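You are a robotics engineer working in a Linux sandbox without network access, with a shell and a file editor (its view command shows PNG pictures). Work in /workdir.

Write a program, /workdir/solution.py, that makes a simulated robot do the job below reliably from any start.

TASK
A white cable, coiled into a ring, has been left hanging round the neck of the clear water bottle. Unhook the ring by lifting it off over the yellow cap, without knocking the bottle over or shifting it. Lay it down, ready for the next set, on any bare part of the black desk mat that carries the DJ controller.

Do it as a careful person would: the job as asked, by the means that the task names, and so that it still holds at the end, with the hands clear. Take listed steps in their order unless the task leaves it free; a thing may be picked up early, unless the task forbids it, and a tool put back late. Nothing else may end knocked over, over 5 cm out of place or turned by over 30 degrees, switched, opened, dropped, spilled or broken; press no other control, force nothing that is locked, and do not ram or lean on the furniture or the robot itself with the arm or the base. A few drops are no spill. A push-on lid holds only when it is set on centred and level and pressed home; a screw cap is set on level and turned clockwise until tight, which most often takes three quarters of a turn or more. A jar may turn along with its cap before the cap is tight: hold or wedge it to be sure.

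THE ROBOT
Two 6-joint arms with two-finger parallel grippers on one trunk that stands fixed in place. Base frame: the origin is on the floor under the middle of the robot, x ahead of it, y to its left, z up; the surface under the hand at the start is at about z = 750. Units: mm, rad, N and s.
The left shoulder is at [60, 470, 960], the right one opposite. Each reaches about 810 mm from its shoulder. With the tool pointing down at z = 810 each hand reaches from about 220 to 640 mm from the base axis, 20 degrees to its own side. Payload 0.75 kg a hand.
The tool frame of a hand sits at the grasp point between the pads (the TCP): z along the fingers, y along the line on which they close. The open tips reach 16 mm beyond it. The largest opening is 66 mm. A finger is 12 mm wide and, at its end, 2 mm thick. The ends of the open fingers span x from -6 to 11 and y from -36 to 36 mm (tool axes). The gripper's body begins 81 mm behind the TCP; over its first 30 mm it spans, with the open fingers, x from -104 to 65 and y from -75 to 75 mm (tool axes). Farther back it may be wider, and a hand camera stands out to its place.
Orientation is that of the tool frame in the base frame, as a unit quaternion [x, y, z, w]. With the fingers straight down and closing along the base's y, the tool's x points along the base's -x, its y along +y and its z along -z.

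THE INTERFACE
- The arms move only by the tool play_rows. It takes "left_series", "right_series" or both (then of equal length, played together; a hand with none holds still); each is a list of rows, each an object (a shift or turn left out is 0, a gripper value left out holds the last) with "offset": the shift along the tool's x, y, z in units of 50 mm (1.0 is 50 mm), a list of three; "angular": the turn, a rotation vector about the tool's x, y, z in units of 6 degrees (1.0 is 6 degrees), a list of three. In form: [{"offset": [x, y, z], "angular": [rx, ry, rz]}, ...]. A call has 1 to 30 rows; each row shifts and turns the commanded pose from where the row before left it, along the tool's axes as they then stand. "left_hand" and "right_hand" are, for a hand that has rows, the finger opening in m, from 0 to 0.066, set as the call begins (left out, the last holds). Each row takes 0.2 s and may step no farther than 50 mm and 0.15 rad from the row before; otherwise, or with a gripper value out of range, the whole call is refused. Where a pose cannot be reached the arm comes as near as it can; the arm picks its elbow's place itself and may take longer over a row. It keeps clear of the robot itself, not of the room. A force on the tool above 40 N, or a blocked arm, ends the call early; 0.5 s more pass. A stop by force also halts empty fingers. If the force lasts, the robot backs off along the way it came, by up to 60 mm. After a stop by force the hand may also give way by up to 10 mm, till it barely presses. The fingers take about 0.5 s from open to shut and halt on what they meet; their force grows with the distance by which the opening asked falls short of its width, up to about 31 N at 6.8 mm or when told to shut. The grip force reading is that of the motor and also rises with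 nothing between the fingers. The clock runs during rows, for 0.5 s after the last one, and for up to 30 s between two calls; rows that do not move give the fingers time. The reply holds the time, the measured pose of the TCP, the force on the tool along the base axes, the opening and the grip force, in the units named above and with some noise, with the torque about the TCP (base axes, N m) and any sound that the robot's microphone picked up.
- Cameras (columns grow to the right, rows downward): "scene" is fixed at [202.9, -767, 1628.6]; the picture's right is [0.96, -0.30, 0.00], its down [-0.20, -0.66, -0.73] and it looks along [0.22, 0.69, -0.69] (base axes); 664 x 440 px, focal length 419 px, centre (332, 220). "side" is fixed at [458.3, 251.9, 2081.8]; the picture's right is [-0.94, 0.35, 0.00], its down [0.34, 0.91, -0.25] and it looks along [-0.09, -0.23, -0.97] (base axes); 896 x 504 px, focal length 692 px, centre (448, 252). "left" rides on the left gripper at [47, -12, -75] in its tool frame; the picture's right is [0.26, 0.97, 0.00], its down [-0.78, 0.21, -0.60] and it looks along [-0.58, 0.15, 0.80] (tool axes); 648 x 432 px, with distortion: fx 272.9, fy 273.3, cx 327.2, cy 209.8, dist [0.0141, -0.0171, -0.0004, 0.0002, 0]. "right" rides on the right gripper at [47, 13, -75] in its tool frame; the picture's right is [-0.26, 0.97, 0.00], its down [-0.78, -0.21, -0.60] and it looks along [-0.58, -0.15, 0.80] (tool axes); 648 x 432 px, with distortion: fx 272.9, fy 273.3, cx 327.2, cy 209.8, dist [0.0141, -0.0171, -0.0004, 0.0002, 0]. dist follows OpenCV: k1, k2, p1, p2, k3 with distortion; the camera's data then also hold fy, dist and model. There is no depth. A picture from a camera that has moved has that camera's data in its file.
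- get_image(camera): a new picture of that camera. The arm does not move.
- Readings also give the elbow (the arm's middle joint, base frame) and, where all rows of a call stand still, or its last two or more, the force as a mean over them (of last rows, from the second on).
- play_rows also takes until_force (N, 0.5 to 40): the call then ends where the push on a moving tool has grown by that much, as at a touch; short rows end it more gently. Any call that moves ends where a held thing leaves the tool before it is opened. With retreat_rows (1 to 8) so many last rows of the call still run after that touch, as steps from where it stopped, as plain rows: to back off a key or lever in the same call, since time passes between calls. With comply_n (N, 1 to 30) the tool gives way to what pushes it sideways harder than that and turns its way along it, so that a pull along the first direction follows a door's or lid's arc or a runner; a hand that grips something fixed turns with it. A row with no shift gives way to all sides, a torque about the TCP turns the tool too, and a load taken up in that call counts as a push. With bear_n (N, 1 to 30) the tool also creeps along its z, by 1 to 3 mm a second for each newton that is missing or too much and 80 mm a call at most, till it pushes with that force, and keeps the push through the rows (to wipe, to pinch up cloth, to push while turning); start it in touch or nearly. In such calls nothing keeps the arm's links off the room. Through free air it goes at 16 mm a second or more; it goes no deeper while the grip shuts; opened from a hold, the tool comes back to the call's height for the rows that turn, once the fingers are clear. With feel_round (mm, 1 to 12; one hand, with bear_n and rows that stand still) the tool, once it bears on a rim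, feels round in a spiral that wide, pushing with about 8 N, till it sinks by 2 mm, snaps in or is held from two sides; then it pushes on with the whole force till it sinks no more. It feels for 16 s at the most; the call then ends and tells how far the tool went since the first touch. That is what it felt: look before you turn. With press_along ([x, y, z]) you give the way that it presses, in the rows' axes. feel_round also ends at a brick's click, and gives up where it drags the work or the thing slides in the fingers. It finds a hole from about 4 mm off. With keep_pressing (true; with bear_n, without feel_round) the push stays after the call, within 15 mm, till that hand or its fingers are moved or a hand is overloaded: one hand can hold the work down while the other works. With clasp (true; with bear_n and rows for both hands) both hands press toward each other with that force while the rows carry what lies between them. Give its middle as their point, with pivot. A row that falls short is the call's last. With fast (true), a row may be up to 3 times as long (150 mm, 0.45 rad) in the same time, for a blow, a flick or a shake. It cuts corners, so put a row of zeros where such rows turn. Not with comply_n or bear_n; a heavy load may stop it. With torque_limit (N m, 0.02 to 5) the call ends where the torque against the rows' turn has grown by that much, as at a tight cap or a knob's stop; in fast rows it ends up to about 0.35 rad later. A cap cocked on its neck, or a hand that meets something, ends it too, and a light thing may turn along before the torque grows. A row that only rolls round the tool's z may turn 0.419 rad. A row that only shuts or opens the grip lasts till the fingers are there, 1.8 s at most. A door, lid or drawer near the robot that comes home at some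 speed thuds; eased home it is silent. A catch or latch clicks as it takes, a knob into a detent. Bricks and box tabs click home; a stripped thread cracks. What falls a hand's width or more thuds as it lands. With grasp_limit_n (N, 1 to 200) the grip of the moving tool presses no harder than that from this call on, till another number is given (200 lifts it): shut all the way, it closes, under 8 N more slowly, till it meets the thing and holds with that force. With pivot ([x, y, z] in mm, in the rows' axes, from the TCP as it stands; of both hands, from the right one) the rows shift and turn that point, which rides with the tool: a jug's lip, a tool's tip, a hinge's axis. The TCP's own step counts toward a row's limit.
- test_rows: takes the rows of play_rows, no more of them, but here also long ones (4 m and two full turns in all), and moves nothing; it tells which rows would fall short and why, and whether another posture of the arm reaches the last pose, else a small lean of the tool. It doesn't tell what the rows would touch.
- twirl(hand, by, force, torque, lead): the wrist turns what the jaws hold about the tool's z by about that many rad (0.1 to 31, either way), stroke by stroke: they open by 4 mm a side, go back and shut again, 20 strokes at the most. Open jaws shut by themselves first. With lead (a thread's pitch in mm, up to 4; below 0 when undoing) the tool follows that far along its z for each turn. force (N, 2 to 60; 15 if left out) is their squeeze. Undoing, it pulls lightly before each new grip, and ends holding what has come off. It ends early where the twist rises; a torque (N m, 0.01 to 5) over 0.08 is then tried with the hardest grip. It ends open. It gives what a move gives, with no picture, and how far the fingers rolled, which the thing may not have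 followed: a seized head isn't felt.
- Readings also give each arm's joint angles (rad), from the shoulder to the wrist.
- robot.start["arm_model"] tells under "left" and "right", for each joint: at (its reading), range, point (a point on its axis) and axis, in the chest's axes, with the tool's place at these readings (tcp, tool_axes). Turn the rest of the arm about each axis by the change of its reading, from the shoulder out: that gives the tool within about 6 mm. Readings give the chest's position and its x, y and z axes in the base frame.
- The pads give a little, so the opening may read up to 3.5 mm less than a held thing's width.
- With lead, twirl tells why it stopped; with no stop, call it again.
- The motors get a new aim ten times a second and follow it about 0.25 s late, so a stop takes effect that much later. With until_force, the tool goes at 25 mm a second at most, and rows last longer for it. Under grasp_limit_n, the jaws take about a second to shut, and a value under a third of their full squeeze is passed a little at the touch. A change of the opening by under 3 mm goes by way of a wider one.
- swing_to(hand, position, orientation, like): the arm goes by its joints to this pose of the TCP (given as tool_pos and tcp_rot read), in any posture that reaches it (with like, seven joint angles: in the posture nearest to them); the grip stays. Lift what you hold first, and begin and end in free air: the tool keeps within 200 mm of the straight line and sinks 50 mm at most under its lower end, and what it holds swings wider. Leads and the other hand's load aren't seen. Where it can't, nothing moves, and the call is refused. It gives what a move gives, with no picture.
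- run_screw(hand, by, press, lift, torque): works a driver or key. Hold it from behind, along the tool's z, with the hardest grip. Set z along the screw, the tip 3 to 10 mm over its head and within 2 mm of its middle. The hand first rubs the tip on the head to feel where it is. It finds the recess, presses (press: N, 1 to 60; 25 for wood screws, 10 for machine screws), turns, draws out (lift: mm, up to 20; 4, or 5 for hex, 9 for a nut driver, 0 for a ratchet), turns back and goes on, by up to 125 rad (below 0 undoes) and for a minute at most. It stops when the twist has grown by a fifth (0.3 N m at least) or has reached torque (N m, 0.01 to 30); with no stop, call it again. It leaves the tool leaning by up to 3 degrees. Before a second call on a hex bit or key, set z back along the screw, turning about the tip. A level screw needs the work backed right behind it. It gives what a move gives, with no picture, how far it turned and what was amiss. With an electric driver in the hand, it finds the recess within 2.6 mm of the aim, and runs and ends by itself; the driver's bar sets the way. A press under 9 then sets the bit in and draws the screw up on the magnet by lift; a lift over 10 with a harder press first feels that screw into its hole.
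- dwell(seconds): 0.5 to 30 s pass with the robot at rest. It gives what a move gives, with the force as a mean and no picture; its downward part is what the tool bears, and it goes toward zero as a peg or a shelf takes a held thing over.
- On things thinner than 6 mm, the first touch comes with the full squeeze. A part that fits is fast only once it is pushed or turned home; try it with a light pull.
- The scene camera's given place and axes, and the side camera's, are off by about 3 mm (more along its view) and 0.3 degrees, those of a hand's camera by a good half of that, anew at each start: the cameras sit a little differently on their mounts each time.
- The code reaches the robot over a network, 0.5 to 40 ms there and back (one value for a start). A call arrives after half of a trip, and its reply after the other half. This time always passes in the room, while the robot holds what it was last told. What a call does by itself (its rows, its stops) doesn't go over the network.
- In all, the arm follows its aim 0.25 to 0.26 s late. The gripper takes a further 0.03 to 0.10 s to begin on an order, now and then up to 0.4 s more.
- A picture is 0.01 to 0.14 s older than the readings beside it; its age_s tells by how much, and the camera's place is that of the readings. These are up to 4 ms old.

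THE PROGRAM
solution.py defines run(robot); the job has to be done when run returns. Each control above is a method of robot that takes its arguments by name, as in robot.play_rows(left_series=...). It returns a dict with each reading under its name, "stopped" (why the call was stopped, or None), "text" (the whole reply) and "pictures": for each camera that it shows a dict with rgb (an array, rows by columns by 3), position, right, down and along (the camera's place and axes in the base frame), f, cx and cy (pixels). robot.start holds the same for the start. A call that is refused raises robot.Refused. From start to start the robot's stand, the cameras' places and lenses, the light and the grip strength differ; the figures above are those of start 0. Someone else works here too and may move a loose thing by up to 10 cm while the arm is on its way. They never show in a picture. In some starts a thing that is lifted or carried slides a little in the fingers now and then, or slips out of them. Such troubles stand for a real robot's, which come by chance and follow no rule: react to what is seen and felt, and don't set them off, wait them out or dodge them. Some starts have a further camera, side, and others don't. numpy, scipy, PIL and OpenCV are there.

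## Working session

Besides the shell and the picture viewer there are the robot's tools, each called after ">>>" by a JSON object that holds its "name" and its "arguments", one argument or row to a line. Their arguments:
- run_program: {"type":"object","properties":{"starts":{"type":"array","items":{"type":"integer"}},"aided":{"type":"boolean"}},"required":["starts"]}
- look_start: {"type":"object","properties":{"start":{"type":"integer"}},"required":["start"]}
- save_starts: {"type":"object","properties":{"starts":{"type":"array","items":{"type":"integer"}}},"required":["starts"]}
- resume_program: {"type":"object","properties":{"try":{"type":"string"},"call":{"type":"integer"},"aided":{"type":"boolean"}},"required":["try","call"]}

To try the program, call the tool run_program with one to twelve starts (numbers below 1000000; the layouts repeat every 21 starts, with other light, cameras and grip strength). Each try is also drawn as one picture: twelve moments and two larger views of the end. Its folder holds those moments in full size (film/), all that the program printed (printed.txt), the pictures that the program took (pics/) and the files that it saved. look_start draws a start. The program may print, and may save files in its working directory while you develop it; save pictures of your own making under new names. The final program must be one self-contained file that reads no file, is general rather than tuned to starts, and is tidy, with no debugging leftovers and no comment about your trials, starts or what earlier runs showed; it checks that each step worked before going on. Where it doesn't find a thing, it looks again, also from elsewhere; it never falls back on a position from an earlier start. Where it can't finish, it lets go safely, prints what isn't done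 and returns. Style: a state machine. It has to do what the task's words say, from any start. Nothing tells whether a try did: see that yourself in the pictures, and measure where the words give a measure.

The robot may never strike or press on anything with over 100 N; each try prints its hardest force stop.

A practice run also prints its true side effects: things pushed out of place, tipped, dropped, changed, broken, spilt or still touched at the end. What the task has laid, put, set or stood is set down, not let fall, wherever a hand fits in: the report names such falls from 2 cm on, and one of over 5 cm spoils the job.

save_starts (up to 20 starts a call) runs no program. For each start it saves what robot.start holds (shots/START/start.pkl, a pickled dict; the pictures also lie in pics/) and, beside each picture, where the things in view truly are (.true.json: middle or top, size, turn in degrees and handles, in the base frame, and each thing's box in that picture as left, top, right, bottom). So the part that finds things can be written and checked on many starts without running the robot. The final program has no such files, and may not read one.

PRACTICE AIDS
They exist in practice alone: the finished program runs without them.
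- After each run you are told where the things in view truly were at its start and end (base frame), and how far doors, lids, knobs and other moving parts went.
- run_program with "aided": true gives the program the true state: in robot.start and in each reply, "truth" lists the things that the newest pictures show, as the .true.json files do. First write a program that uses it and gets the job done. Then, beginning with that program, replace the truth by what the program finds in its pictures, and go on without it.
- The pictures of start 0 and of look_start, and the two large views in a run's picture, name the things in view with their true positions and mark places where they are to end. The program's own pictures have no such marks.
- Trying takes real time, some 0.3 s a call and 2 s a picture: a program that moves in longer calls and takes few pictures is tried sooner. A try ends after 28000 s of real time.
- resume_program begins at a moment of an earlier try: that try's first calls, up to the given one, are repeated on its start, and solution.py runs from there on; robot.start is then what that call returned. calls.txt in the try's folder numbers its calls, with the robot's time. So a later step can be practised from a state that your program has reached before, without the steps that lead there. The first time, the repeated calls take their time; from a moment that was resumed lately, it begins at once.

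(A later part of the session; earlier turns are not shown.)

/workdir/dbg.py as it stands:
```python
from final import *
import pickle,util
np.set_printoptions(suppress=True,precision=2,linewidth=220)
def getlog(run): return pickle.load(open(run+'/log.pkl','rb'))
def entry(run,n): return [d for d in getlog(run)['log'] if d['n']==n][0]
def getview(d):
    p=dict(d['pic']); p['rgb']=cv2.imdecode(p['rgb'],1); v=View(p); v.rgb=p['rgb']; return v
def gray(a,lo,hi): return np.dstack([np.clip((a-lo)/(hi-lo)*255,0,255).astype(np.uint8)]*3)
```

>>> {"name": "run_program", "arguments": {
  "starts": [18,19,20,21,22,23],
  "aided": true
}}

```text
start 18: the program ran to its end; ended at 85 s after 64 calls; force stops 0; side effects: none; picture: runs/013_start18/film.png
truly, at the start (base frame, mm): coiled cable middle [443.0, 200.0, 906.0], turned 1.0 degrees; desk mat middle [414.0, -187.0, 751.0], turned -90.0 degrees; lid middle [420.0, 200.0, 960.0], turned -90.0 degrees; water bottle middle [420.0, 200.0, 856.0], turned -90.0 degrees; left cue key middle [284.0, -108.0, 787.0], slid to -0.0 (shut 0.0, open 2.0); left play key middle [285.0, -82.0, 787.0], slid to -0.0 (shut 0.0, open 2.0); left tempo fader middle [302.0, -58.0, 791.0], slid to 18.0 (shut 0.0, open 36.0); left pad mode key middle [303.0, -80.0, 787.0], slid to -0.0 (shut 0.0, open 2.0); left beat key middle [284.0, -134.0, 787.0], slid to -0.0 (shut 0.0, open 2.0); left deck second pad middle [318.0, -99.0, 787.0], slid to -0.0 (shut 0.0, open 2.0); left deck third pad middle [318.0, -119.0, 787.0], slid to -0.0 (shut 0.0, open 2.0); left deck first pad middle [319.0, -80.0, 787.0], slid to -0.0 (shut 0.0, open 2.0); crossfader middle [281.0, -171.0, 792.0], slid to 0.8 (shut 0.0, open 42.0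); left deck fourth pad middle [318.0, -138.0, 787.0], slid to -0.0 (shut 0.0, open 2.0); left channel fader middle [335.0, -167.0, 792.0], slid to 36.0 (shut 0.0, open 36.0); left filter knob middle [355.0, -166.0, 794.0], turned to -0.0 degrees (shut -140.0, open 140.0)
truly, at the end (base frame, mm): coiled cable middle [347.0, 12.0, 760.0], turned 0.0 degrees; desk mat middle [414.0, -187.0, 751.0], turned -90.0 degrees; lid middle [420.0, 200.0, 960.0], turned -90.0 degrees; water bottle middle [420.0, 200.0, 856.0], turned -90.0 degrees; speaker power key middle [349.0, -676.0, 817.0], slid to -0.0 (shut 0.0, open 2.0); speaker pairing key middle [358.0, -663.0, 817.0], slid to -0.0 (shut 0.0, open 2.0); speaker volume up key middle [367.0, -651.0, 817.0], slid to -0.0 (shut 0.0, open 2.0); speaker volume down key middle [377.0, -638.0, 817.0], slid to -0.0 (shut 0.0, open 2.0); eighth sample pad middle [235.0, -606.0, 774.0], slid to -0.0 (shut 0.0, open 2.0); pad controller tap key middle [223.0, -634.0, 773.0], slid to -0.0 (shut 0.0, open 2.0); pad controller shift key middle [210.0, -624.0, 773.0], slid to -0.0 (shut 0.0, open 2.0); pad controller mute key middle [237.0, -644.0, 773.0], slid to -0.0 (shut 0.0, open 2.0); fourth sample pad middle [259.0, -625.0, 774.0], slid to -0.0 (shut 0.0, open 2.0); loop length knob middle [269.0, -669.0, 779.0], turned to 0.0 degrees (shut -140.0, open 140.0); pad controller stop key middle [250.0, -654.0, 773.0], slid to -0.0 (shut 0.0, open 2.0); seventh sample pad middle [255.0, -580.0, 774.0], slid to -0.0 (shut 0.0, open 2.0)
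truly, parts that move: left cue key slides from 0 (shut) to 2 (open) mm: -0 at the start, -0 to -0 on the way, -0 at the end; left play key slides from 0 (shut) to 2 (open) mm: -0 at the start, -0 to -0 on the way, -0 at the end; left tempo fader slides from 0 (shut) to 36 (open) mm: 18 at the start, 18 to 18 on the way, 18 at the end; left pad mode key slides from 0 (shut) to 2 (open) mm: -0 at the start, -0 to -0 on the way, -0 at the end; left beat key slides from 0 (shut) to 2 (open) mm: -0 at the start, -0 to -0 on the way, -0 at the end; left deck second pad slides from 0 (shut) to 2 (open) mm: -0 at the start, -0 to -0 on the way, -0 at the end; left deck third pad slides from 0 (shut) to 2 (open) mm: -0 at the start, -0 to -0 on the way, -0 at the end; left deck first pad slides from 0 (shut) to 2 (open) mm: -0 at the start, -0 to -0 on the way, -0 at the end
FAULT ['loose,unhook,3,4']
The ring lies on the bare mat.

start 19: the program ran to its end; ended at 90 s after 67 calls; force stops 0; side effects: none; picture: runs/013_start19/film.png
truly, at the start (base frame, mm): coiled cable middle [393.0, 100.0, 906.0], turned 1.0 degrees; desk mat middle [364.0, -287.0, 751.0], turned -90.0 degrees; lid middle [370.0, 100.0, 960.0], turned -90.0 degrees; water bottle middle [370.0, 100.0, 856.0], turned -90.0 degrees; left bass knob middle [328.0, -266.0, 794.0], turned to -0.0 degrees (shut -140.0, open 140.0); left treble knob middle [350.0, -267.0, 794.0], turned to -0.0 degrees (shut -140.0, open 140.0); left filter knob middle [305.0, -266.0, 794.0], turned to -0.0 degrees (shut -140.0, open 140.0); left gain knob middle [373.0, -267.0, 794.0], turned to 40.0 degrees (shut -140.0, open 140.0); headphone level knob middle [326.0, -292.0, 793.0],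 turned to -0.0 degrees (shut -140.0, open 140.0); left jog wheel middle [329.0, -202.0, 793.0], turned to -0.0 degrees (shut 0.0, open 360.0); browse knob middle [368.0, -293.0, 794.0], turned to -0.0 degrees (shut 0.0, open 360.0); left channel fader middle [285.0, -267.0, 792.0], slid to 36.0 (shut 0.0, open 36.0); left tempo fader middle [252.0, -158.0, 791.0], slid to 18.0 (shut 0.0, open 36.0); main level knob middle [283.0, -292.0, 793.0], turned to 50.0 degrees (shut -140.0, open 140.0); right bass knob middle [327.0, -318.0, 794.0], turned to -0.0 degrees (shut -140.0, open 140.0); right treble knob middle [350.0, -319.0, 794.0], turned to -0.0 degrees (shut -140.0, open 140.0)
truly, at the end (base frame, mm): coiled cable middle [287.0, -80.0, 760.0], turned 0.0 degrees; desk mat middle [364.0, -287.0, 751.0], turned -90.0 degrees; lid middle [370.0, 100.0, 960.0], turned -90.0 degrees; water bottle middle [370.0, 100.0, 856.0], turned -90.0 degrees; slim mixer right fader middle [263.0, -536.0, 792.0], slid to 4.1 (shut 0.0, open 42.0); slim mixer crossfader middle [238.0, -524.0, 792.0], slid to 36.0 (shut 0.0, open 36.0); fifth sample pad middle [245.0, -629.0, 774.0], slid to -0.0 (shut 0.0, open 2.0); speaker volume down key middle [327.0, -738.0, 817.0], slid to -0.0 (shut 0.0, open 2.0); sixth sample pad middle [225.0, -655.0, 774.0], slid to -0.0 (shut 0.0, open 2.0); fourth bank key middle [255.0, -600.0, 773.0], slid to -0.0 (shut 0.0, open 2.0); third bank key middle [268.0, -610.0, 773.0], slid to -0.0 (shut 0.0, open 2.0); speaker volume up key middle [317.0, -751.0, 817.0], slid to -0.0 (shut 0.0, open 2.0); first sample pad middle [269.0, -647.0, 774.0], slid to -0.0 (shut 0.0, open 2.0); second bank key middle [282.0, -620.0, 774.0], slid to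 -0.0 (shut 0.0, open 2.0); second sample pad middle [249.0, -673.0, 774.0], slid to -0.0 (shut 0.0, open 2.0); speaker pairing key middle [308.0, -763.0, 817.0], slid to -0.0 (shut 0.0, open 2.0)
truly, parts that move: left bass knob turns from -140 (shut) to 140 (open) degrees: -0 at the start, -0 to -0 on the way, 0 at the end; left treble knob turns from -140 (shut) to 140 (open) degrees: -0 at the start, -0 to -0 on the way, 0 at the end; left filter knob turns from -140 (shut) to 140 (open) degrees: -0 at the start, -0 to -0 on the way, 0 at the end; left gain knob turns from -140 (shut) to 140 (open) degrees: 40 at the start, 40 to 40 on the way, 40 at the end; headphone level knob turns from -140 (shut) to 140 (open) degrees: -0 at the start, -0 to -0 on the way, -0 at the end; left jog wheel turns from 0 (shut) to 360 (open) degrees: -0 at the start, -0 to -0 on the way, 0 at the end; browse knob turns from 0 (shut) to 360 (open) degrees: -0 at the start, -0 to -0 on the way, -0 at the end; left channel fader slides from 0 (shut) to 36 (open) mm: 36 at the start, 36 to 36 on the way, 36 at the end
FAULT ['loose,unhook,6,8']
The ring lies on the bare mat.

start 20: the program ran to its end; ended at 88 s after 66 calls; force stops 0; side effects: none; picture: runs/013_start20/film.png
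truly, at the start (base frame, mm): coiled cable middle [393.0, 150.0, 906.0], turned 1.0 degrees; desk mat middle [364.0, -237.0, 751.0], turned -90.0 degrees; lid middle [370.0, 150.0, 960.0], turned -90.0 degrees; water bottle middle [370.0, 150.0, 856.0], turned -90.0 degrees; left jog wheel middle [329.0, -152.0, 793.0], turned to -0.0 degrees (shut 0.0, open 360.0); left filter knob middle [305.0, -216.0, 794.0], turned to -0.0 degrees (shut -140.0, open 140.0); left bass knob middle [328.0, -216.0, 794.0], turned to -0.0 degrees (shut -140.0, open 140.0); left channel fader middle [285.0, -217.0, 792.0], slid to 36.0 (shut 0.0, open 36.0); left treble knob middle [350.0, -217.0, 794.0], turned to -0.0 degrees (shut -140.0, open 140.0); left deck third pad middle [268.0, -169.0, 787.0], slid to -0.0 (shut 0.0, open 2.0); left deck fourth pad middle [268.0, -188.0, 787.0], slid to -0.0 (shut 0.0, open 2.0); main level knob middle [283.0, -242.0, 793.0], turned to 50.0 degrees (shut -140.0, open 140.0); left deck second pad middle [268.0, -149.0, 787.0], slid to -0.0 (shut 0.0, open 2.0); headphone level knob middle [326.0, -242.0, 793.0], turned to -0.0 degrees (shut -140.0, open 140.0); left gain knob middle [373.0, -217.0, 794.0], turned to 40.0 degrees (shut -140.0, open 140.0); left deck first pad middle [269.0, -130.0, 787.0], slid to -0.0 (shut 0.0, open 2.0)
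truly, at the end (base frame, mm): coiled cable middle [297.0, -29.0, 760.0], turned 2.0 degrees; desk mat middle [365.0, -237.0, 751.0], turned -90.0 degrees; lid middle [370.0, 150.0, 960.0], turned -90.0 degrees; water bottle middle [370.0, 150.0, 856.0], turned -90.0 degrees; speaker volume down key middle [327.0, -688.0, 817.0], slid to -0.0 (shut 0.0, open 2.0); speaker volume up key middle [318.0, -701.0, 817.0], slid to -0.0 (shut 0.0, open 2.0); speaker pairing key middle [308.0, -713.0, 817.0], slid to -0.0 (shut 0.0, open 2.0); speaker power key middle [299.0, -726.0, 817.0], slid to -0.0 (shut 0.0, open 2.0); second sample pad middle [249.0, -623.0, 774.0], slid to -0.0 (shut 0.0, open 2.0); sixth sample pad middle [225.0, -605.0, 774.0], slid to -0.0 (shut 0.0, open 2.0); third sample pad middle [229.0, -649.0, 774.0], slid to -0.0 (shut 0.0, open 2.0); seventh sample pad middle [205.0, -630.0, 774.0], slid to -0.0 (shut 0.0, open 2.0); first sample pad middle [269.0, -597.0, 774.0], slid to -0.0 (shut 0.0, open 2.0); fifth sample pad middle [245.0, -579.0, 774.0], slid to -0.0 (shut 0.0, open 2.0); roll mode key middle [273.0, -641.0, 774.0], slid to -0.0 (shut 0.0, open 2.0); cues mode key middle [253.0, -667.0, 774.0], slid to -0.0 (shut 0.0, open 2.0)
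truly, parts that move: left jog wheel turns from 0 (shut) to 360 (open) degrees: -0 at the start, -0 to -0 on the way, -0 at the end; left filter knob turns from -140 (shut) to 140 (open) degrees: -0 at the start, -0 to -0 on the way, -0 at the end; left bass knob turns from -140 (shut) to 140 (open) degrees: -0 at the start, -0 to -0 on the way, -0 at the end; left channel fader slides from 0 (shut) to 36 (open) mm: 36 at the start, 36 to 36 on the way, 36 at the end; left treble knob turns from -140 (shut) to 140 (open) degrees: -0 at the start, -0 to -0 on the way, -0 at the end; left deck third pad slides from 0 (shut) to 2 (open) mm: -0 at the start, -0 to -0 on the way, -0 at the end; left deck fourth pad slides from 0 (shut) to 2 (open) mm: -0 at the start, -0 to -0 on the way, -0 at the end; main level knob turns from -140 (shut) to 140 (open) degrees: 50 at the start, 50 to 50 on the way, 50 at the end
FAULT ['loose,carry,1,8']
The ring lies on the bare mat.

start 21: the program ran to its end; ended at 256 s after 176 calls; force stops 0; side effects: none; picture: runs/013_start21/film.png
truly, at the start (base frame, mm): coiled cable middle [443.0, 200.0, 906.0], turned 1.0 degrees; desk mat middle [414.0, -187.0, 751.0], turned -90.0 degrees; left cue key middle [284.0, -108.0, 787.0], slid to -0.0 (shut 0.0, open 2.0); crossfader middle [281.0, -171.0, 792.0], slid to 0.8 (shut 0.0, open 42.0); left beat key middle [284.0, -134.0, 787.0], slid to -0.0 (shut 0.0, open 2.0); left play key middle [285.0, -82.0, 787.0], slid to -0.0 (shut 0.0, open 2.0); left deck third pad middle [318.0, -119.0, 787.0], slid to -0.0 (shut 0.0, open 2.0); left pad mode key middle [303.0, -80.0, 787.0], slid to -0.0 (shut 0.0, open 2.0); left deck fourth pad middle [318.0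, -138.0, 787.0], slid to -0.0 (shut 0.0, open 2.0); left deck second pad middle [318.0, -99.0, 787.0], slid to -0.0 (shut 0.0, open 2.0); left tempo fader middle [302.0, -58.0, 791.0], slid to 18.0 (shut 0.0, open 36.0); left deck first pad middle [319.0, -80.0, 787.0], slid to -0.0 (shut 0.0, open 2.0); left channel fader middle [335.0, -167.0, 792.0], slid to 36.0 (shut 0.0, open 36.0); main level knob middle [333.0, -192.0, 793.0], turned to 50.0 degrees (shut -140.0, open 140.0); left filter knob middle [355.0, -166.0, 794.0], turned to -0.0 degrees (shut -140.0, open 140.0); left jog wheel middle [379.0, -102.0, 793.0], turned to -0.0 degrees (shut 0.0, open 360.0)
truly, at the end (base frame, mm): coiled cable middle [427.0, 9.0, 760.0], turned 11.0 degrees; desk mat middle [415.0, -187.0, 751.0], turned -90.0 degrees; lid middle [420.0, 200.0, 960.0], turned -90.0 degrees; water bottle middle [420.0, 200.0, 856.0], turned -90.0 degrees; speaker power key middle [349.0, -676.0, 817.0], slid to -0.0 (shut 0.0, open 2.0); speaker pairing key middle [358.0, -663.0, 817.0], slid to -0.0 (shut 0.0, open 2.0); speaker volume up key middle [368.0, -651.0, 817.0], slid to -0.0 (shut 0.0, open 2.0); speaker volume down key middle [377.0, -638.0, 817.0], slid to -0.0 (shut 0.0, open 2.0); eighth sample pad middle [235.0, -606.0, 774.0], slid to -0.0 (shut 0.0, open 2.0); pad controller tap key middle [224.0, -634.0, 773.0], slid to -0.0 (shut 0.0, open 2.0); pad controller shift key middle [210.0, -624.0, 773.0], slid to -0.0 (shut 0.0, open 2.0); pad controller mute key middle [237.0, -644.0, 773.0], slid to -0.0 (shut 0.0, open 2.0); fourth sample pad middle [260.0, -625.0, 774.0], slid to -0.0 (shut 0.0, open 2.0); loop length knob middle [269.0, -669.0, 779.0], turned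 to 0.0 degrees (shut -140.0, open 140.0); pad controller stop key middle [250.0, -654.0, 773.0], slid to -0.0 (shut 0.0, open 2.0); seventh sample pad middle [255.0, -580.0, 774.0], slid to -0.0 (shut 0.0, open 2.0)
truly, parts that move: left cue key slides from 0 (shut) to 2 (open) mm: -0 at the start, -0 to -0 on the way, -0 at the end; crossfader slides from 0 (shut) to 42 (open) mm: 0.8 at the start, 0.8 to 0.8 on the way, 0.8 at the end; left beat key slides from 0 (shut) to 2 (open) mm: -0 at the start, -0 to -0 on the way, -0 at the end; left play key slides from 0 (shut) to 2 (open) mm: -0 at the start, -0 to -0 on the way, -0 at the end; left deck third pad slides from 0 (shut) to 2 (open) mm: -0 at the start, -0 to -0 on the way, -0 at the end; left pad mode key slides from 0 (shut) to 2 (open) mm: -0 at the start, -0 to -0 on the way, -0 at the end; left deck fourth pad slides from 0 (shut) to 2 (open) mm: -0 at the start, -0 to -0 on the way, -0 at the end; left deck second pad slides from 0 (shut) to 2 (open) mm: -0 at the start, -0 to -0 on the way, -0 at the end
FAULT ['dropat,-70,-290,860,20']
CARRY: injected: the held thing left the tool
APPROACH: nothing is felt beneath the hand
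The ring lies on the bare mat.

start 22: the program ran to its end; ended at 199 s after 126 calls; force stops 0; side effects: water tipped; water was pushed out of place; picture: runs/013_start22/film.png
truly, at the start (base frame, mm): coiled cable middle [393.0, 100.0, 906.0], turned 1.0 degrees; desk mat middle [364.0, -287.0, 751.0], turned -90.0 degrees; lid middle [370.0, 100.0, 960.0], turned -90.0 degrees; water bottle middle [370.0, 100.0, 856.0], turned -90.0 degrees; left tempo fader middle [252.0, -158.0, 791.0], slid to 18.0 (shut 0.0, open 36.0); left jog wheel middle [329.0, -202.0, 793.0], turned to -0.0 degrees (shut 0.0, open 360.0); left deck first pad middle [269.0, -180.0, 787.0], slid to -0.0 (shut 0.0, open 2.0); left pad mode key middle [253.0, -180.0, 787.0], slid to -0.0 (shut 0.0, open 2.0); left filter knob middle [305.0, -266.0, 794.0], turned to -0.0 degrees (shut -140.0, open 140.0); left deck second pad middle [268.0, -199.0, 787.0], slid to -0.0 (shut 0.0, open 2.0); left bass knob middle [328.0, -266.0, 794.0], turned to -0.0 degrees (shut -140.0, open 140.0); left deck third pad middle [268.0, -219.0, 787.0], slid to -0.0 (shut 0.0, open 2.0); left channel fader middle [285.0, -267.0, 792.0], slid to 36.0 (shut 0.0, open 36.0); left play key middle [235.0, -182.0, 787.0], slid to -0.0 (shut 0.0, open 2.0); left deck fourth pad middle [268.0, -238.0, 787.0], slid to -0.0 (shut 0.0, open 2.0); left treble knob middle [350.0, -267.0, 794.0], turned to -0.0 degrees (shut -140.0, open 140.0)
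truly, at the end (base frame, mm): coiled cable middle [278.0, -89.0, 760.0], turned 24.0 degrees; desk mat middle [364.0, -287.0, 751.0], turned -90.0 degrees; slim mixer right fader middle [263.0, -535.0, 792.0], slid to 4.2 (shut 0.0, open 42.0); slim mixer crossfader middle [238.0, -524.0, 792.0], slid to 36.0 (shut 0.0, open 36.0); speaker volume down key middle [327.0, -738.0, 817.0], slid to -0.0 (shut 0.0, open 2.0); fifth sample pad middle [245.0, -629.0, 774.0], slid to -0.0 (shut 0.0, open 2.0); fourth bank key middle [255.0, -600.0, 773.0], slid to -0.0 (shut 0.0, open 2.0); third bank key middle [269.0, -610.0, 773.0], slid to -0.0 (shut 0.0, open 2.0); sixth sample pad middle [225.0, -655.0, 774.0], slid to -0.0 (shut 0.0, open 2.0); speaker volume up key middle [318.0, -751.0, 817.0], slid to -0.0 (shut 0.0, open 2.0); first sample pad middle [269.0, -647.0, 774.0], slid to -0.0 (shut 0.0, open 2.0); second bank key middle [282.0, -620.0, 774.0], slid to -0.0 (shut 0.0, open 2.0); second sample pad middle [249.0, -673.0, 774.0], slid to -0.0 (shut 0.0, open 2.0); first bank key middle [295.0, -630.0, 774.0], slid to -0.0 (shut 0.0, open 2.0); speaker pairing key middle [308.0, -763.0, 817.0], slid to -0.0 (shut 0.0, open 2.0); sample level knob middle [314.0, -645.0, 779.0], turned to 30.0 degrees (shut -140.0, open 140.0)
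truly, parts that move: left tempo fader slides from 0 (shut) to 36 (open) mm: 18 at the start, 18 to 18 on the way, 18 at the end; left jog wheel turns from 0 (shut) to 360 (open) degrees: -0 at the start, -0 to -0 on the way, -0 at the end; left deck first pad slides from 0 (shut) to 2 (open) mm: -0 at the start, -0 to -0 on the way, -0 at the end; left pad mode key slides from 0 (shut) to 2 (open) mm: -0 at the start, -0 to -0 on the way, -0 at the end; left filter knob turns from -140 (shut) to 140 (open) degrees: -0 at the start, -0 to -0 on the way, -0 at the end; left deck second pad slides from 0 (shut) to 2 (open) mm: -0 at the start, -0 to -0 on the way, -0 at the end; left bass knob turns from -140 (shut) to 140 (open) degrees: -0 at the start, -0 to -0 on the way, -0 at the end; left deck third pad slides from 0 (shut) to 2 (open) mm: -0 at the start, -0 to -0 on the way, -0 at the end
FAULT ['dropat,-90,-20,990,-30,60']
CARRY: injected: the held thing left the tool
The bottle is not seen where it stood.
The ring lies on the bare mat.

start 23: the program ran to its end; ended at 162 s after 121 calls; force stops 0; side effects: none; picture: runs/013_start23/film.png
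truly, at the start (base frame, mm): coiled cable middle [393.0, 150.0, 906.0], turned 1.0 degrees; desk mat middle [364.0, -237.0, 751.0], turned -90.0 degrees; lid middle [370.0, 150.0, 960.0], turned -90.0 degrees; water bottle middle [370.0, 150.0, 856.0], turned -90.0 degrees; left filter knob middle [305.0, -216.0, 794.0], turned to -0.0 degrees (shut -140.0, open 140.0); left channel fader middle [285.0, -217.0, 792.0], slid to 36.0 (shut 0.0, open 36.0); left bass knob middle [328.0, -216.0, 794.0], turned to -0.0 degrees (shut -140.0, open 140.0); main level knob middle [283.0, -242.0, 793.0], turned to 50.0 degrees (shut -140.0, open 140.0); headphone level knob middle [326.0, -242.0, 793.0], turned to -0.0 degrees (shut -140.0, open 140.0); left jog wheel middle [329.0, -152.0, 793.0], turned to -0.0 degrees (shut 0.0, open 360.0); left treble knob middle [350.0, -217.0, 794.0], turned to -0.0 degrees (shut -140.0, open 140.0); left deck fourth pad middle [268.0, -188.0, 787.0], slid to -0.0 (shut 0.0, open 2.0); left deck third pad middle [268.0, -169.0, 787.0], slid to -0.0 (shut 0.0, open 2.0); crossfader middle [231.0, -221.0, 792.0], slid to 0.8 (shut 0.0, open 42.0); right filter knob middle [305.0, -268.0, 794.0], turned to -0.0 degrees (shut -140.0, open 140.0); left listen key middle [305.0, -233.0, 787.0], slid to -0.0 (shut 0.0, open 2.0)
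truly, at the end (base frame, mm): coiled cable middle [295.0, -42.0, 760.0], turned 25.0 degrees; desk mat middle [365.0, -237.0, 751.0], turned -90.0 degrees; lid middle [370.0, 150.0, 960.0], turned -90.0 degrees; water bottle middle [370.0, 150.0, 856.0], turned -90.0 degrees; speaker volume down key middle [327.0, -688.0, 817.0], slid to -0.0 (shut 0.0, open 2.0); speaker volume up key middle [318.0, -701.0, 817.0], slid to -0.0 (shut 0.0, open 2.0); speaker pairing key middle [308.0, -713.0, 817.0], slid to -0.0 (shut 0.0, open 2.0); speaker power key middle [299.0, -726.0, 817.0], slid to -0.0 (shut 0.0, open 2.0); sixth sample pad middle [225.0, -605.0, 774.0], slid to -0.0 (shut 0.0, open 2.0); second sample pad middle [249.0, -623.0, 774.0], slid to -0.0 (shut 0.0, open 2.0); seventh sample pad middle [205.0, -630.0, 774.0], slid to -0.0 (shut 0.0, open 2.0); third sample pad middle [229.0, -649.0, 774.0], slid to -0.0 (shut 0.0, open 2.0); fifth sample pad middle [245.0, -579.0, 774.0], slid to -0.0 (shut 0.0, open 2.0); first sample pad middle [269.0, -597.0, 774.0], slid to -0.0 (shut 0.0, open 2.0); roll mode key middle [273.0, -641.0, 774.0], slid to -0.0 (shut 0.0, open 2.0); cues mode key middle [253.0, -667.0, 774.0], slid to -0.0 (shut 0.0, open 2.0)
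truly, parts that move: left filter knob turns from -140 (shut) to 140 (open) degrees: -0 at the start, -0 to -0 on the way, 0 at the end; left channel fader slides from 0 (shut) to 36 (open) mm: 36 at the start, 36 to 36 on the way, 36 at the end; left bass knob turns from -140 (shut) to 140 (open) degrees: -0 at the start, -0 to -0 on the way, 0 at the end; main level knob turns from -140 (shut) to 140 (open) degrees: 50 at the start, 50 to 50 on the way, 50 at the end; headphone level knob turns from -140 (shut) to 140 (open) degrees: -0 at the start, -0 to -0 on the way, -0 at the end; left jog wheel turns from 0 (shut) to 360 (open) degrees: -0 at the start, -0 to -0 on the way, -0 at the end; left treble knob turns from -140 (shut) to 140 (open) degrees: -0 at the start, -0 to -0 on the way, -0 at the end; left deck fourth pad slides from 0 (shut) to 2 (open) mm: -0 at the start, -0 to -0 on the way, -0 at the end
FAULT ['dropat,20,-90,940,70,20']
CARRY: injected: the held thing left the tool
The ring lies on the bare mat.
```

```bash
cd /workdir; python summ.py 'runs/013*' | cut -c1-150; sed -n '/== carry/,$p' runs/013_start22/trace.txt | grep -v "match" | sed 's/ sag.*//; s/err.*cap \[/cap [/' | cut -c1-200 | head -48
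```

```text
013_start18 two [0.60 0.55] m0.32 r0.27 c0.27 F 24 w [32.6 33.6] inhand [-58 -1 -9 1 -8 -2] d [2 1 8 1 9 3] rel [764]  
013_start19 two [0.69 0.57] m0.47 r0.42 c0.37 F 31 w [33.9 33.9] inhand [-60 -0 -5 1 -8 -0] d [1 1 1 1 3 3] rel [762]  
013_start20 two [0.62 0.53] m0.37 r0.33 c0.32 F 24 w [33.9 34.0] inhand [-58 -2 -8 2 -8 -1] d [2 2 8 2 8 3] rel [762]  
013_start21 two [0.67 0.55] m0.40 r0.11 c0.00 F 38 w [9.2 33.8] inhand [-57 -1 -7 1 -7 -1] d [60 28 18 360 4 3] rel [854 805 758]  survey map_ma find_
013_start22 two [0.67 0.56] m0.39 r0.13 c0.36 F 39 w [10.0 34.0] inhand [-60 -0 -5 1 -8 0] d [60 29 16 118 23 30] rel [980 772]  survey map_ma find_b 
013_start23 two [0.63 0.53] m0.43 r0.16 c0.36 F 32 w [11.6 34.0] inhand [-61 -1 -5 1 -8 -2] d [64 29 17 61 10 6] rel [945 764]  survey map_ma find_b f
== carry call 48 t 61.8
  spot [267.5 -77.8] [1.9 0.  0. ] margin 28
  go 49 [330.5  52.9 993.1] miss [-1.3 -1.5  1.6] [-0.2 -0.4  0. ] st 575/582 F 6 w 34.0
  DROP at [284.5  77.1 980.1]
  PRINT CARRY: injected: the held thing left the tool
== recover call 51 t 69.5
  release z 980.1 [-30.2 -11.1  54.5] F [-5.8, 22.4, -3.9]
  grip 52 8 w 8.1 moved [ 0.  -0.1 -0.1] F [1.3, 0.6, 2.0]
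  grip 53 56 w 55.9 moved [-0.1  0.  -0.2] F [0.3, 2.3, 2.1]
  go 54 [ 306.1   28.6 1015.7] miss [-1.2 -1.  -2.9] [-0.6 -1.3 -0.4] st 594/597 F 27 w 55.9
== survey call 54 t 74.2
  go 55 [ 230. -620. 1070.] miss [ 1.8  0.4 -6.4] [1.5 0.3 0.1] st 382/384 F 11 w 65.9
  go 57 [ 224.9  624.7 1072.4] miss [-2.7  0.9 -2.2] [-0.8 -0.7  0.1] st 389/594 F 11 w 55.9
  grip 58 66 w 65.9 moved [-0.8  0.8 -0.3] F [7.5, 7.2, 6.4]
  calib [-3.2  0.   1.2]
  mat [ 374. -294.] 0.0
== map_mat call 61 t 89.1
  go 63 [ 369.3   -7.9 1031. ] miss [-2.6 -1.4 -0.1] [-0.2 -0.7 -0.5] st 548/550 F 19 w 65.9
  see 64 {'mat': 0.39} err [ 2.9 -6.2 -1.5] [ 0.9 -3.7 -1. ] cap None ring TRUE ([335.0, 155.0, 757.0], 32.0, 0) [370.0, 100.0, 960.0]
== find_bottle call 64 t 101.1
  go 65 [ 405.3  113.8 1072.5] miss [ 1.3 -1.1  7.2] [-0.8 -0.9 -0.4] st 549/548 F 22 w 65.9
  see 66 {'mat': 0.4} err [ 3.4 -5.7 -2.6] [ 1.6 -3.8 -0.8] cap None ring TRUE ([335.0, 155.0, 757.0], 32.0, 0) [370.0, 100.0, 960.0]
  see 66 {'cap': 0.47, 'mat': 0.44} cap [373.8  98.9 965.9] ring TRUE ([335.0, 155.0, 757.0], 32.0, 0) [370.0, 100.0, 960.0]
  go 67 [ 425.7  104.9 1028.3] miss [ 2.4 -2.7  1.8] [-0.5 -0.4 -0.3] st 553/552 F 17 w 65.9
  see 68 {'cap': 0.58, 'mat': 0.58} cap [373.6  98.9 965.9] ring TRUE ([335.0, 155.0, 757.0], 32.0, 0) [370.0, 100.0, 960.0]
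== find_ring call 68 t 107.1
  go 69 [ 404.6  104.7 1029.9] miss [-1.5 -2.3  0.4] [-0.4 -0.3 -0.2] st 539/553 F 11 w 65.9
  see 70 {'cap': 0.54, 'mat': 0.61} cap [373.1  98.9 965.9] ring TRUE ([335.0, 155.0, 757.0], 32.0, 0) [370.0, 100.0, 960.0]
  see 70 {'cap': 0.55, 'ring': 0.13, 'mat': 0.56} cap [372.   98.7 965.9] ring [361.  102.5 914.5] [129.9  15.3  -0.4] TRUE ([335.0, 155.0, 757.0], 32.0, 0) [370.0, 100.0, 960.0]
  see 70 {'cap': 0.55, 'ring': 0.2, 'mat': 0.54} cap [371.1  98.9 965.8] ring [356.5 100.3 915.5] [-175.2   13.7  179.2] TRUE ([335.0, 155.0, 757.0], 32.0, 0) [370.0, 100.0, 960.0]
  go 71 [ 404.6  134.7 1028. ] miss [-2.5 -1.   0.6] [-0.3 -0.1 -0.4] st 518/539 F 20 w 65.9
  see 72 {'cap': 0.5, 'mat': 0.62} cap [373.   98.7 965.9] ring TRUE ([335.0, 155.0, 757.0], 32.0, 0) [370.0, 100.0, 960.0]
  see 72 {'cap': 0.47, 'ring': 0.18, 'mat': 0.59} cap [374.1  99.8 965.8] ring [379.5 106.6 909.1] [-138.4   13.7   -1.9] TRUE ([335.0, 155.0, 757.0], 32.0, 0) [370.0, 100.0, 960.0]
  see 72 {'cap': 0.48, 'ring': 0.19, 'mat': 0.59} cap [373.7  99.8 965.8] ring [379.1 106.2 910.6] [-75.9  15.4 178.9] TRUE ([335.0, 155.0, 757.0], 32.0, 0) [370.0, 100.0, 960.0]
  go 73 [ 404.3   73.8 1028.3] miss [ 0.4 -2.1 -0.6] [-0.4 -0.2  0.2] st 560/560 F 23 w 65.9
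  see 74 {'cap': 0.54, 'mat': 0.57} cap [372.8  98.7 965.9] ring TRUE ([335.0, 155.0, 757.0], 32.0, 0) [370.0, 100.0, 960.0]
  see 74 {'cap': 0.54, 'ring': 0.17, 'mat': 0.55} cap [372.1  98.9 965.9] ring [363.8 107.7 914.9] [112.1  17.1  -0.5] TRUE ([335.0, 155.0, 757.0], 32.0, 0) [370.0, 100.0, 960.0]
  see 74 {'cap': 0.54, 'ring': 0.17, 'mat': 0.54} cap [372.1  98.9 965.9] ring [363.9 108.  915.1] [109.1  16.9 179.2] TRUE ([335.0, 155.0, 757.0], 32.0, 0) [370.0, 100.0, 960.0]
== search_desk call 74 t 115.2
  go 75 [ 233.8 -124.6  884.3] miss [ 2.3 -1.  -4.5] [ 0.6 -0.2  0.1] st 536/560 F 5 w 65.9
  see 76 {'mat': 0.11} cap [373.   97.9 965.8] ring TRUE ([335.0, 155.0, 757.0], 32.0, 0) None
  see 76 {'ring': 0.26, 'mat': 0.1} cap [373.2  98.  965.8] ring [ 272.3 -212.5  753.3] [-118.    -2.2   -0.6] TRUE ([335.0, 155.0, 757.0], 32.0, 0) None
  see 76 {'ring': 0.27, 'mat': 0.09} cap [372.7  98.1 966. ] ring [ 269.6 -225.7  755. ] [  90.6    3.7 -179.7] TRUE ([335.0, 155.0, 757.0], 32.0, 0) None
  see 76 {'ring': 0.29, 'mat': 0.09} cap [372.7  98.2 966.1] ring [ 264.  -171.8  791.7] [-71.5  -4.    0.6] TRUE ([335.0, 155.0, 757.0], 32.0, 0) None
  see 76 {'ring': 0.26, 'mat': 0.09} cap [372.4  98.2 966. ] ring [ 263.5 -170.6  793.3] [-98.8  -2.1 178.6] TRUE ([335.0, 155.0, 757.0], 32.0, 0) None
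  go 77 [ 350.8  149.3 1029.7] miss [-1.8  0.4  1.3] [-0.3 -0.4 -0.5] st 475/536 F 14 w 65.9
  see 78 {'cap': 0.58, 'mat': 0.51} cap [373.1  97.6 965.9] ring TRUE ([335.0, 155.0, 757.0], 32.0, 0) [370.0, 100.0, 960.0]
  see 78 {'cap': 0.58, 'ring': 0.75, 'mat': 0.56} cap [373.2  97.7 965.9] ring [321.3 144.3 757. ] [32.9 -0.9  1.1] TRUE ([335.0, 155.0, 757.0], 32.0, 0) [370.0, 100.0, 960.0]
```

View /workdir/runs/013_start22/film.png

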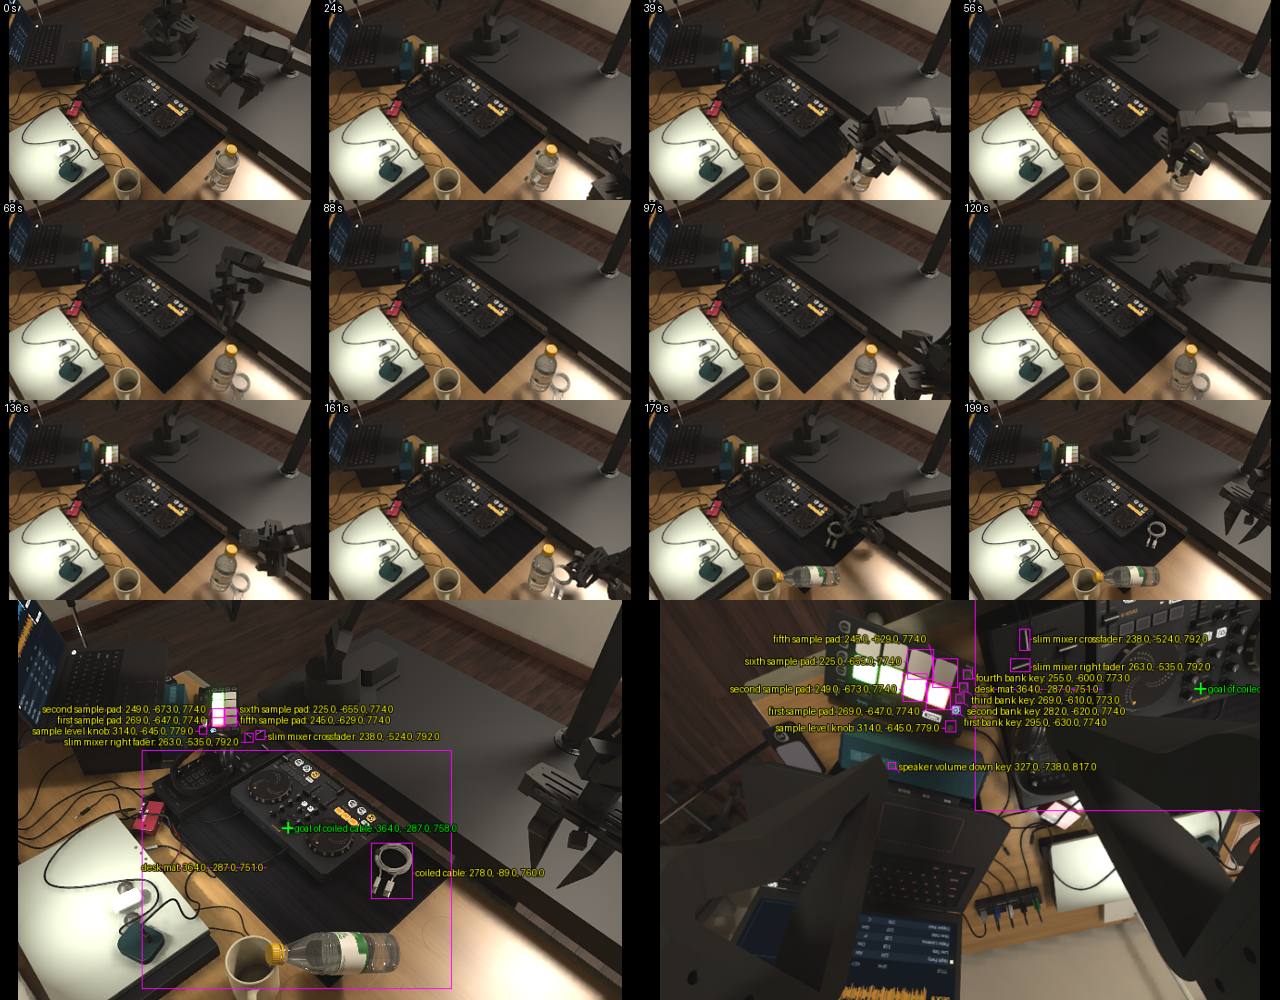

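```bash
cd /workdir; sed -n '/== search_desk/,$p' runs/013_start22/trace.txt | sed -n '/== approach/,/== lay/p' | grep -v "match" | sed 's/ sag.*//; s/err.*cap \[/cap [/' | cut -c1-220 | grep -v "^  go.*w 3[12]" | tail -22; python - <<'E'
from dbg import *
D=getlog('runs/013_start22'); L=D['log']
for d in L:
    if d['state'] in('pick_up','carry') and d['n']>80: print(d['n'],d['state'],d['read']['left_joint angles'],d['read']['left_elbow'],d['read']['left_tool_pos'])
E
```

```text
  go 80 [283.1 208.1 848.7] miss [-1.5 -2.8 -5.3] [-0.1  0.6 -0.1] st 278/475 F 7 w 65.9
  grip 81 32 w 32.1 moved [ 0.4  0.8 -0.2] F [6.2, -5.5, -1.5]
  see 82 {'ring': 0.6, 'mat': 0.0} cap [372.   97.8 965.8] ring [324.6 143.9 759.6] [33.8 -2.4 -2.4] TRUE ([335.0, 155.0, 757.0], 32.0, 0) [370.0, 100.0, 960.0]
  see 84 {'ring': 0.54, 'mat': 0.0} cap [371.9  97.8 965.8] ring [324.5 143.9 759.5] [33.9 -2.7 -2.5] TRUE ([335.0, 155.0, 757.0], 32.0, 0) [370.0, 100.0, 960.0]
  see 86 {'ring': 0.53, 'mat': 0.0} cap [371.9  97.8 965.8] ring [324.6 143.9 759.5] [33.9 -3.  -2.7] TRUE ([335.0, 155.0, 757.0], 32.0, 0) [370.0, 100.0, 960.0]
  see 88 {'ring': 0.47, 'mat': 0.0} cap [371.9  97.8 965.8] ring [324.6 143.9 759.5] [33.9 -3.  -2.8] TRUE ([335.0, 155.0, 757.0], 32.0, 0) [370.0, 100.0, 960.0]
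  see 90 {'ring': 0.42, 'mat': 0.0} cap [372.   97.8 965.8] ring [324.5 143.9 759.4] [33.9 -3.2 -2.7] TRUE ([335.0, 155.0, 757.0], 32.0, 0) [370.0, 100.0, 960.0]
  go 94 [298.2 153.7 759.5] miss [ 2.7 -3.7 10.2] [-1.2 -1.  -0.5] st 303/303 F 39 w 33.5
== grasp call 95 t 155.1
  grip 96 17 w 16.7 moved [ 1.4 -1.4 -0.2] F [-4.0, 6.7, 9.4]
  grip 97 0 w 11.9 moved [-0.1 -0.4 -0.1] F [-7.1, 6.1, 6.4]
  see 98 {'ring': 0.45, 'mat': 0.0} cap [372.   97.8 965.8] ring [326.1 142.3 760.2] [31.1 -4.6 -4.1] inhand [ -2.5 -28.3   9.7] [-113.2   15.3 -150.5] TRUE ([337.0, 152.0, 758.0], 29.0, 1) [372.0, 98.0, 960.0]
== pick_up call 98 t 157.8
  go 99 [302.3 148.5 799.5] miss [ 0.2  1.1 -2. ] [0.1 0.1 0.3] st 302/303 F 12 w 11.9
  see 100 {'ring': 0.47, 'mat': 0.0} cap [372.   97.8 965.8] ring [327.6 143.9 787.9] [31.6 -4.7 -4.2] inhand [ -2.5 -28.5  10.2] [-113.3   15.6 -150.8] TRUE ([339.0, 154.0, 786.0], 29.0, 1) [372.0, 98.0, 960.0]
  go 101 [303.6 150.1 827.7] miss [-0.4 -1.   0.8] [-0.3 -0.2 -0.1] st 303/304 F 9 w 10.3
  see 102 {'ring': 0.32, 'mat': 0.0} cap [372.   97.8 965.8] ring [328.9 141.2 819.3] [ 30.7  -3.1 -10.5] inhand [ -0.7 -29.   11.2] [-113.5   13.7 -156.9] TRUE ([343.0, 149.0, 817.0], 23.0, 7) [375.0, 97.0, 960.0]
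== carry call 102 t 160.8
  spot [263.2 -93.2] [33.7  0.   0. ] margin 21
  go 103 [237.3 -83.3 840. ] miss [ 3.7  3.6 -3.9] [ 1.1 -0.7  0.7] st 475/475 F 17 w 10.0
  see 104 {'ring': 0.38, 'mat': 0.02} cap [372.   97.8 965.8] ring [265.8 -86.5 823.9] [33.4  1.1 -8.8] inhand [ -1.4 -28.9  10.9] [-116.2   12.8 -160.8] TRUE ([282.0, -80.0, 823.0], 25.0, 3) None
== lay call 104 t 167.0
100 pick_up [0.731, 0.351, 0.0, 2.293, 1.63, 0.394, 0.862] [179.0, 364.0, 1220.9] [302.5, 149.6, 797.5]
102 pick_up [0.73, 0.255, 0.0, 2.285, 1.388, 0.401, 1.124] [158.9, 381.1, 1234.9] [303.2, 149.1, 828.5]
104 carry [1.192, 0.623, 0.0, 1.532, 0.408, 0.461, 2.564] [143.0, 262.0, 1169.1] [241.0, -79.7, 836.1]
```

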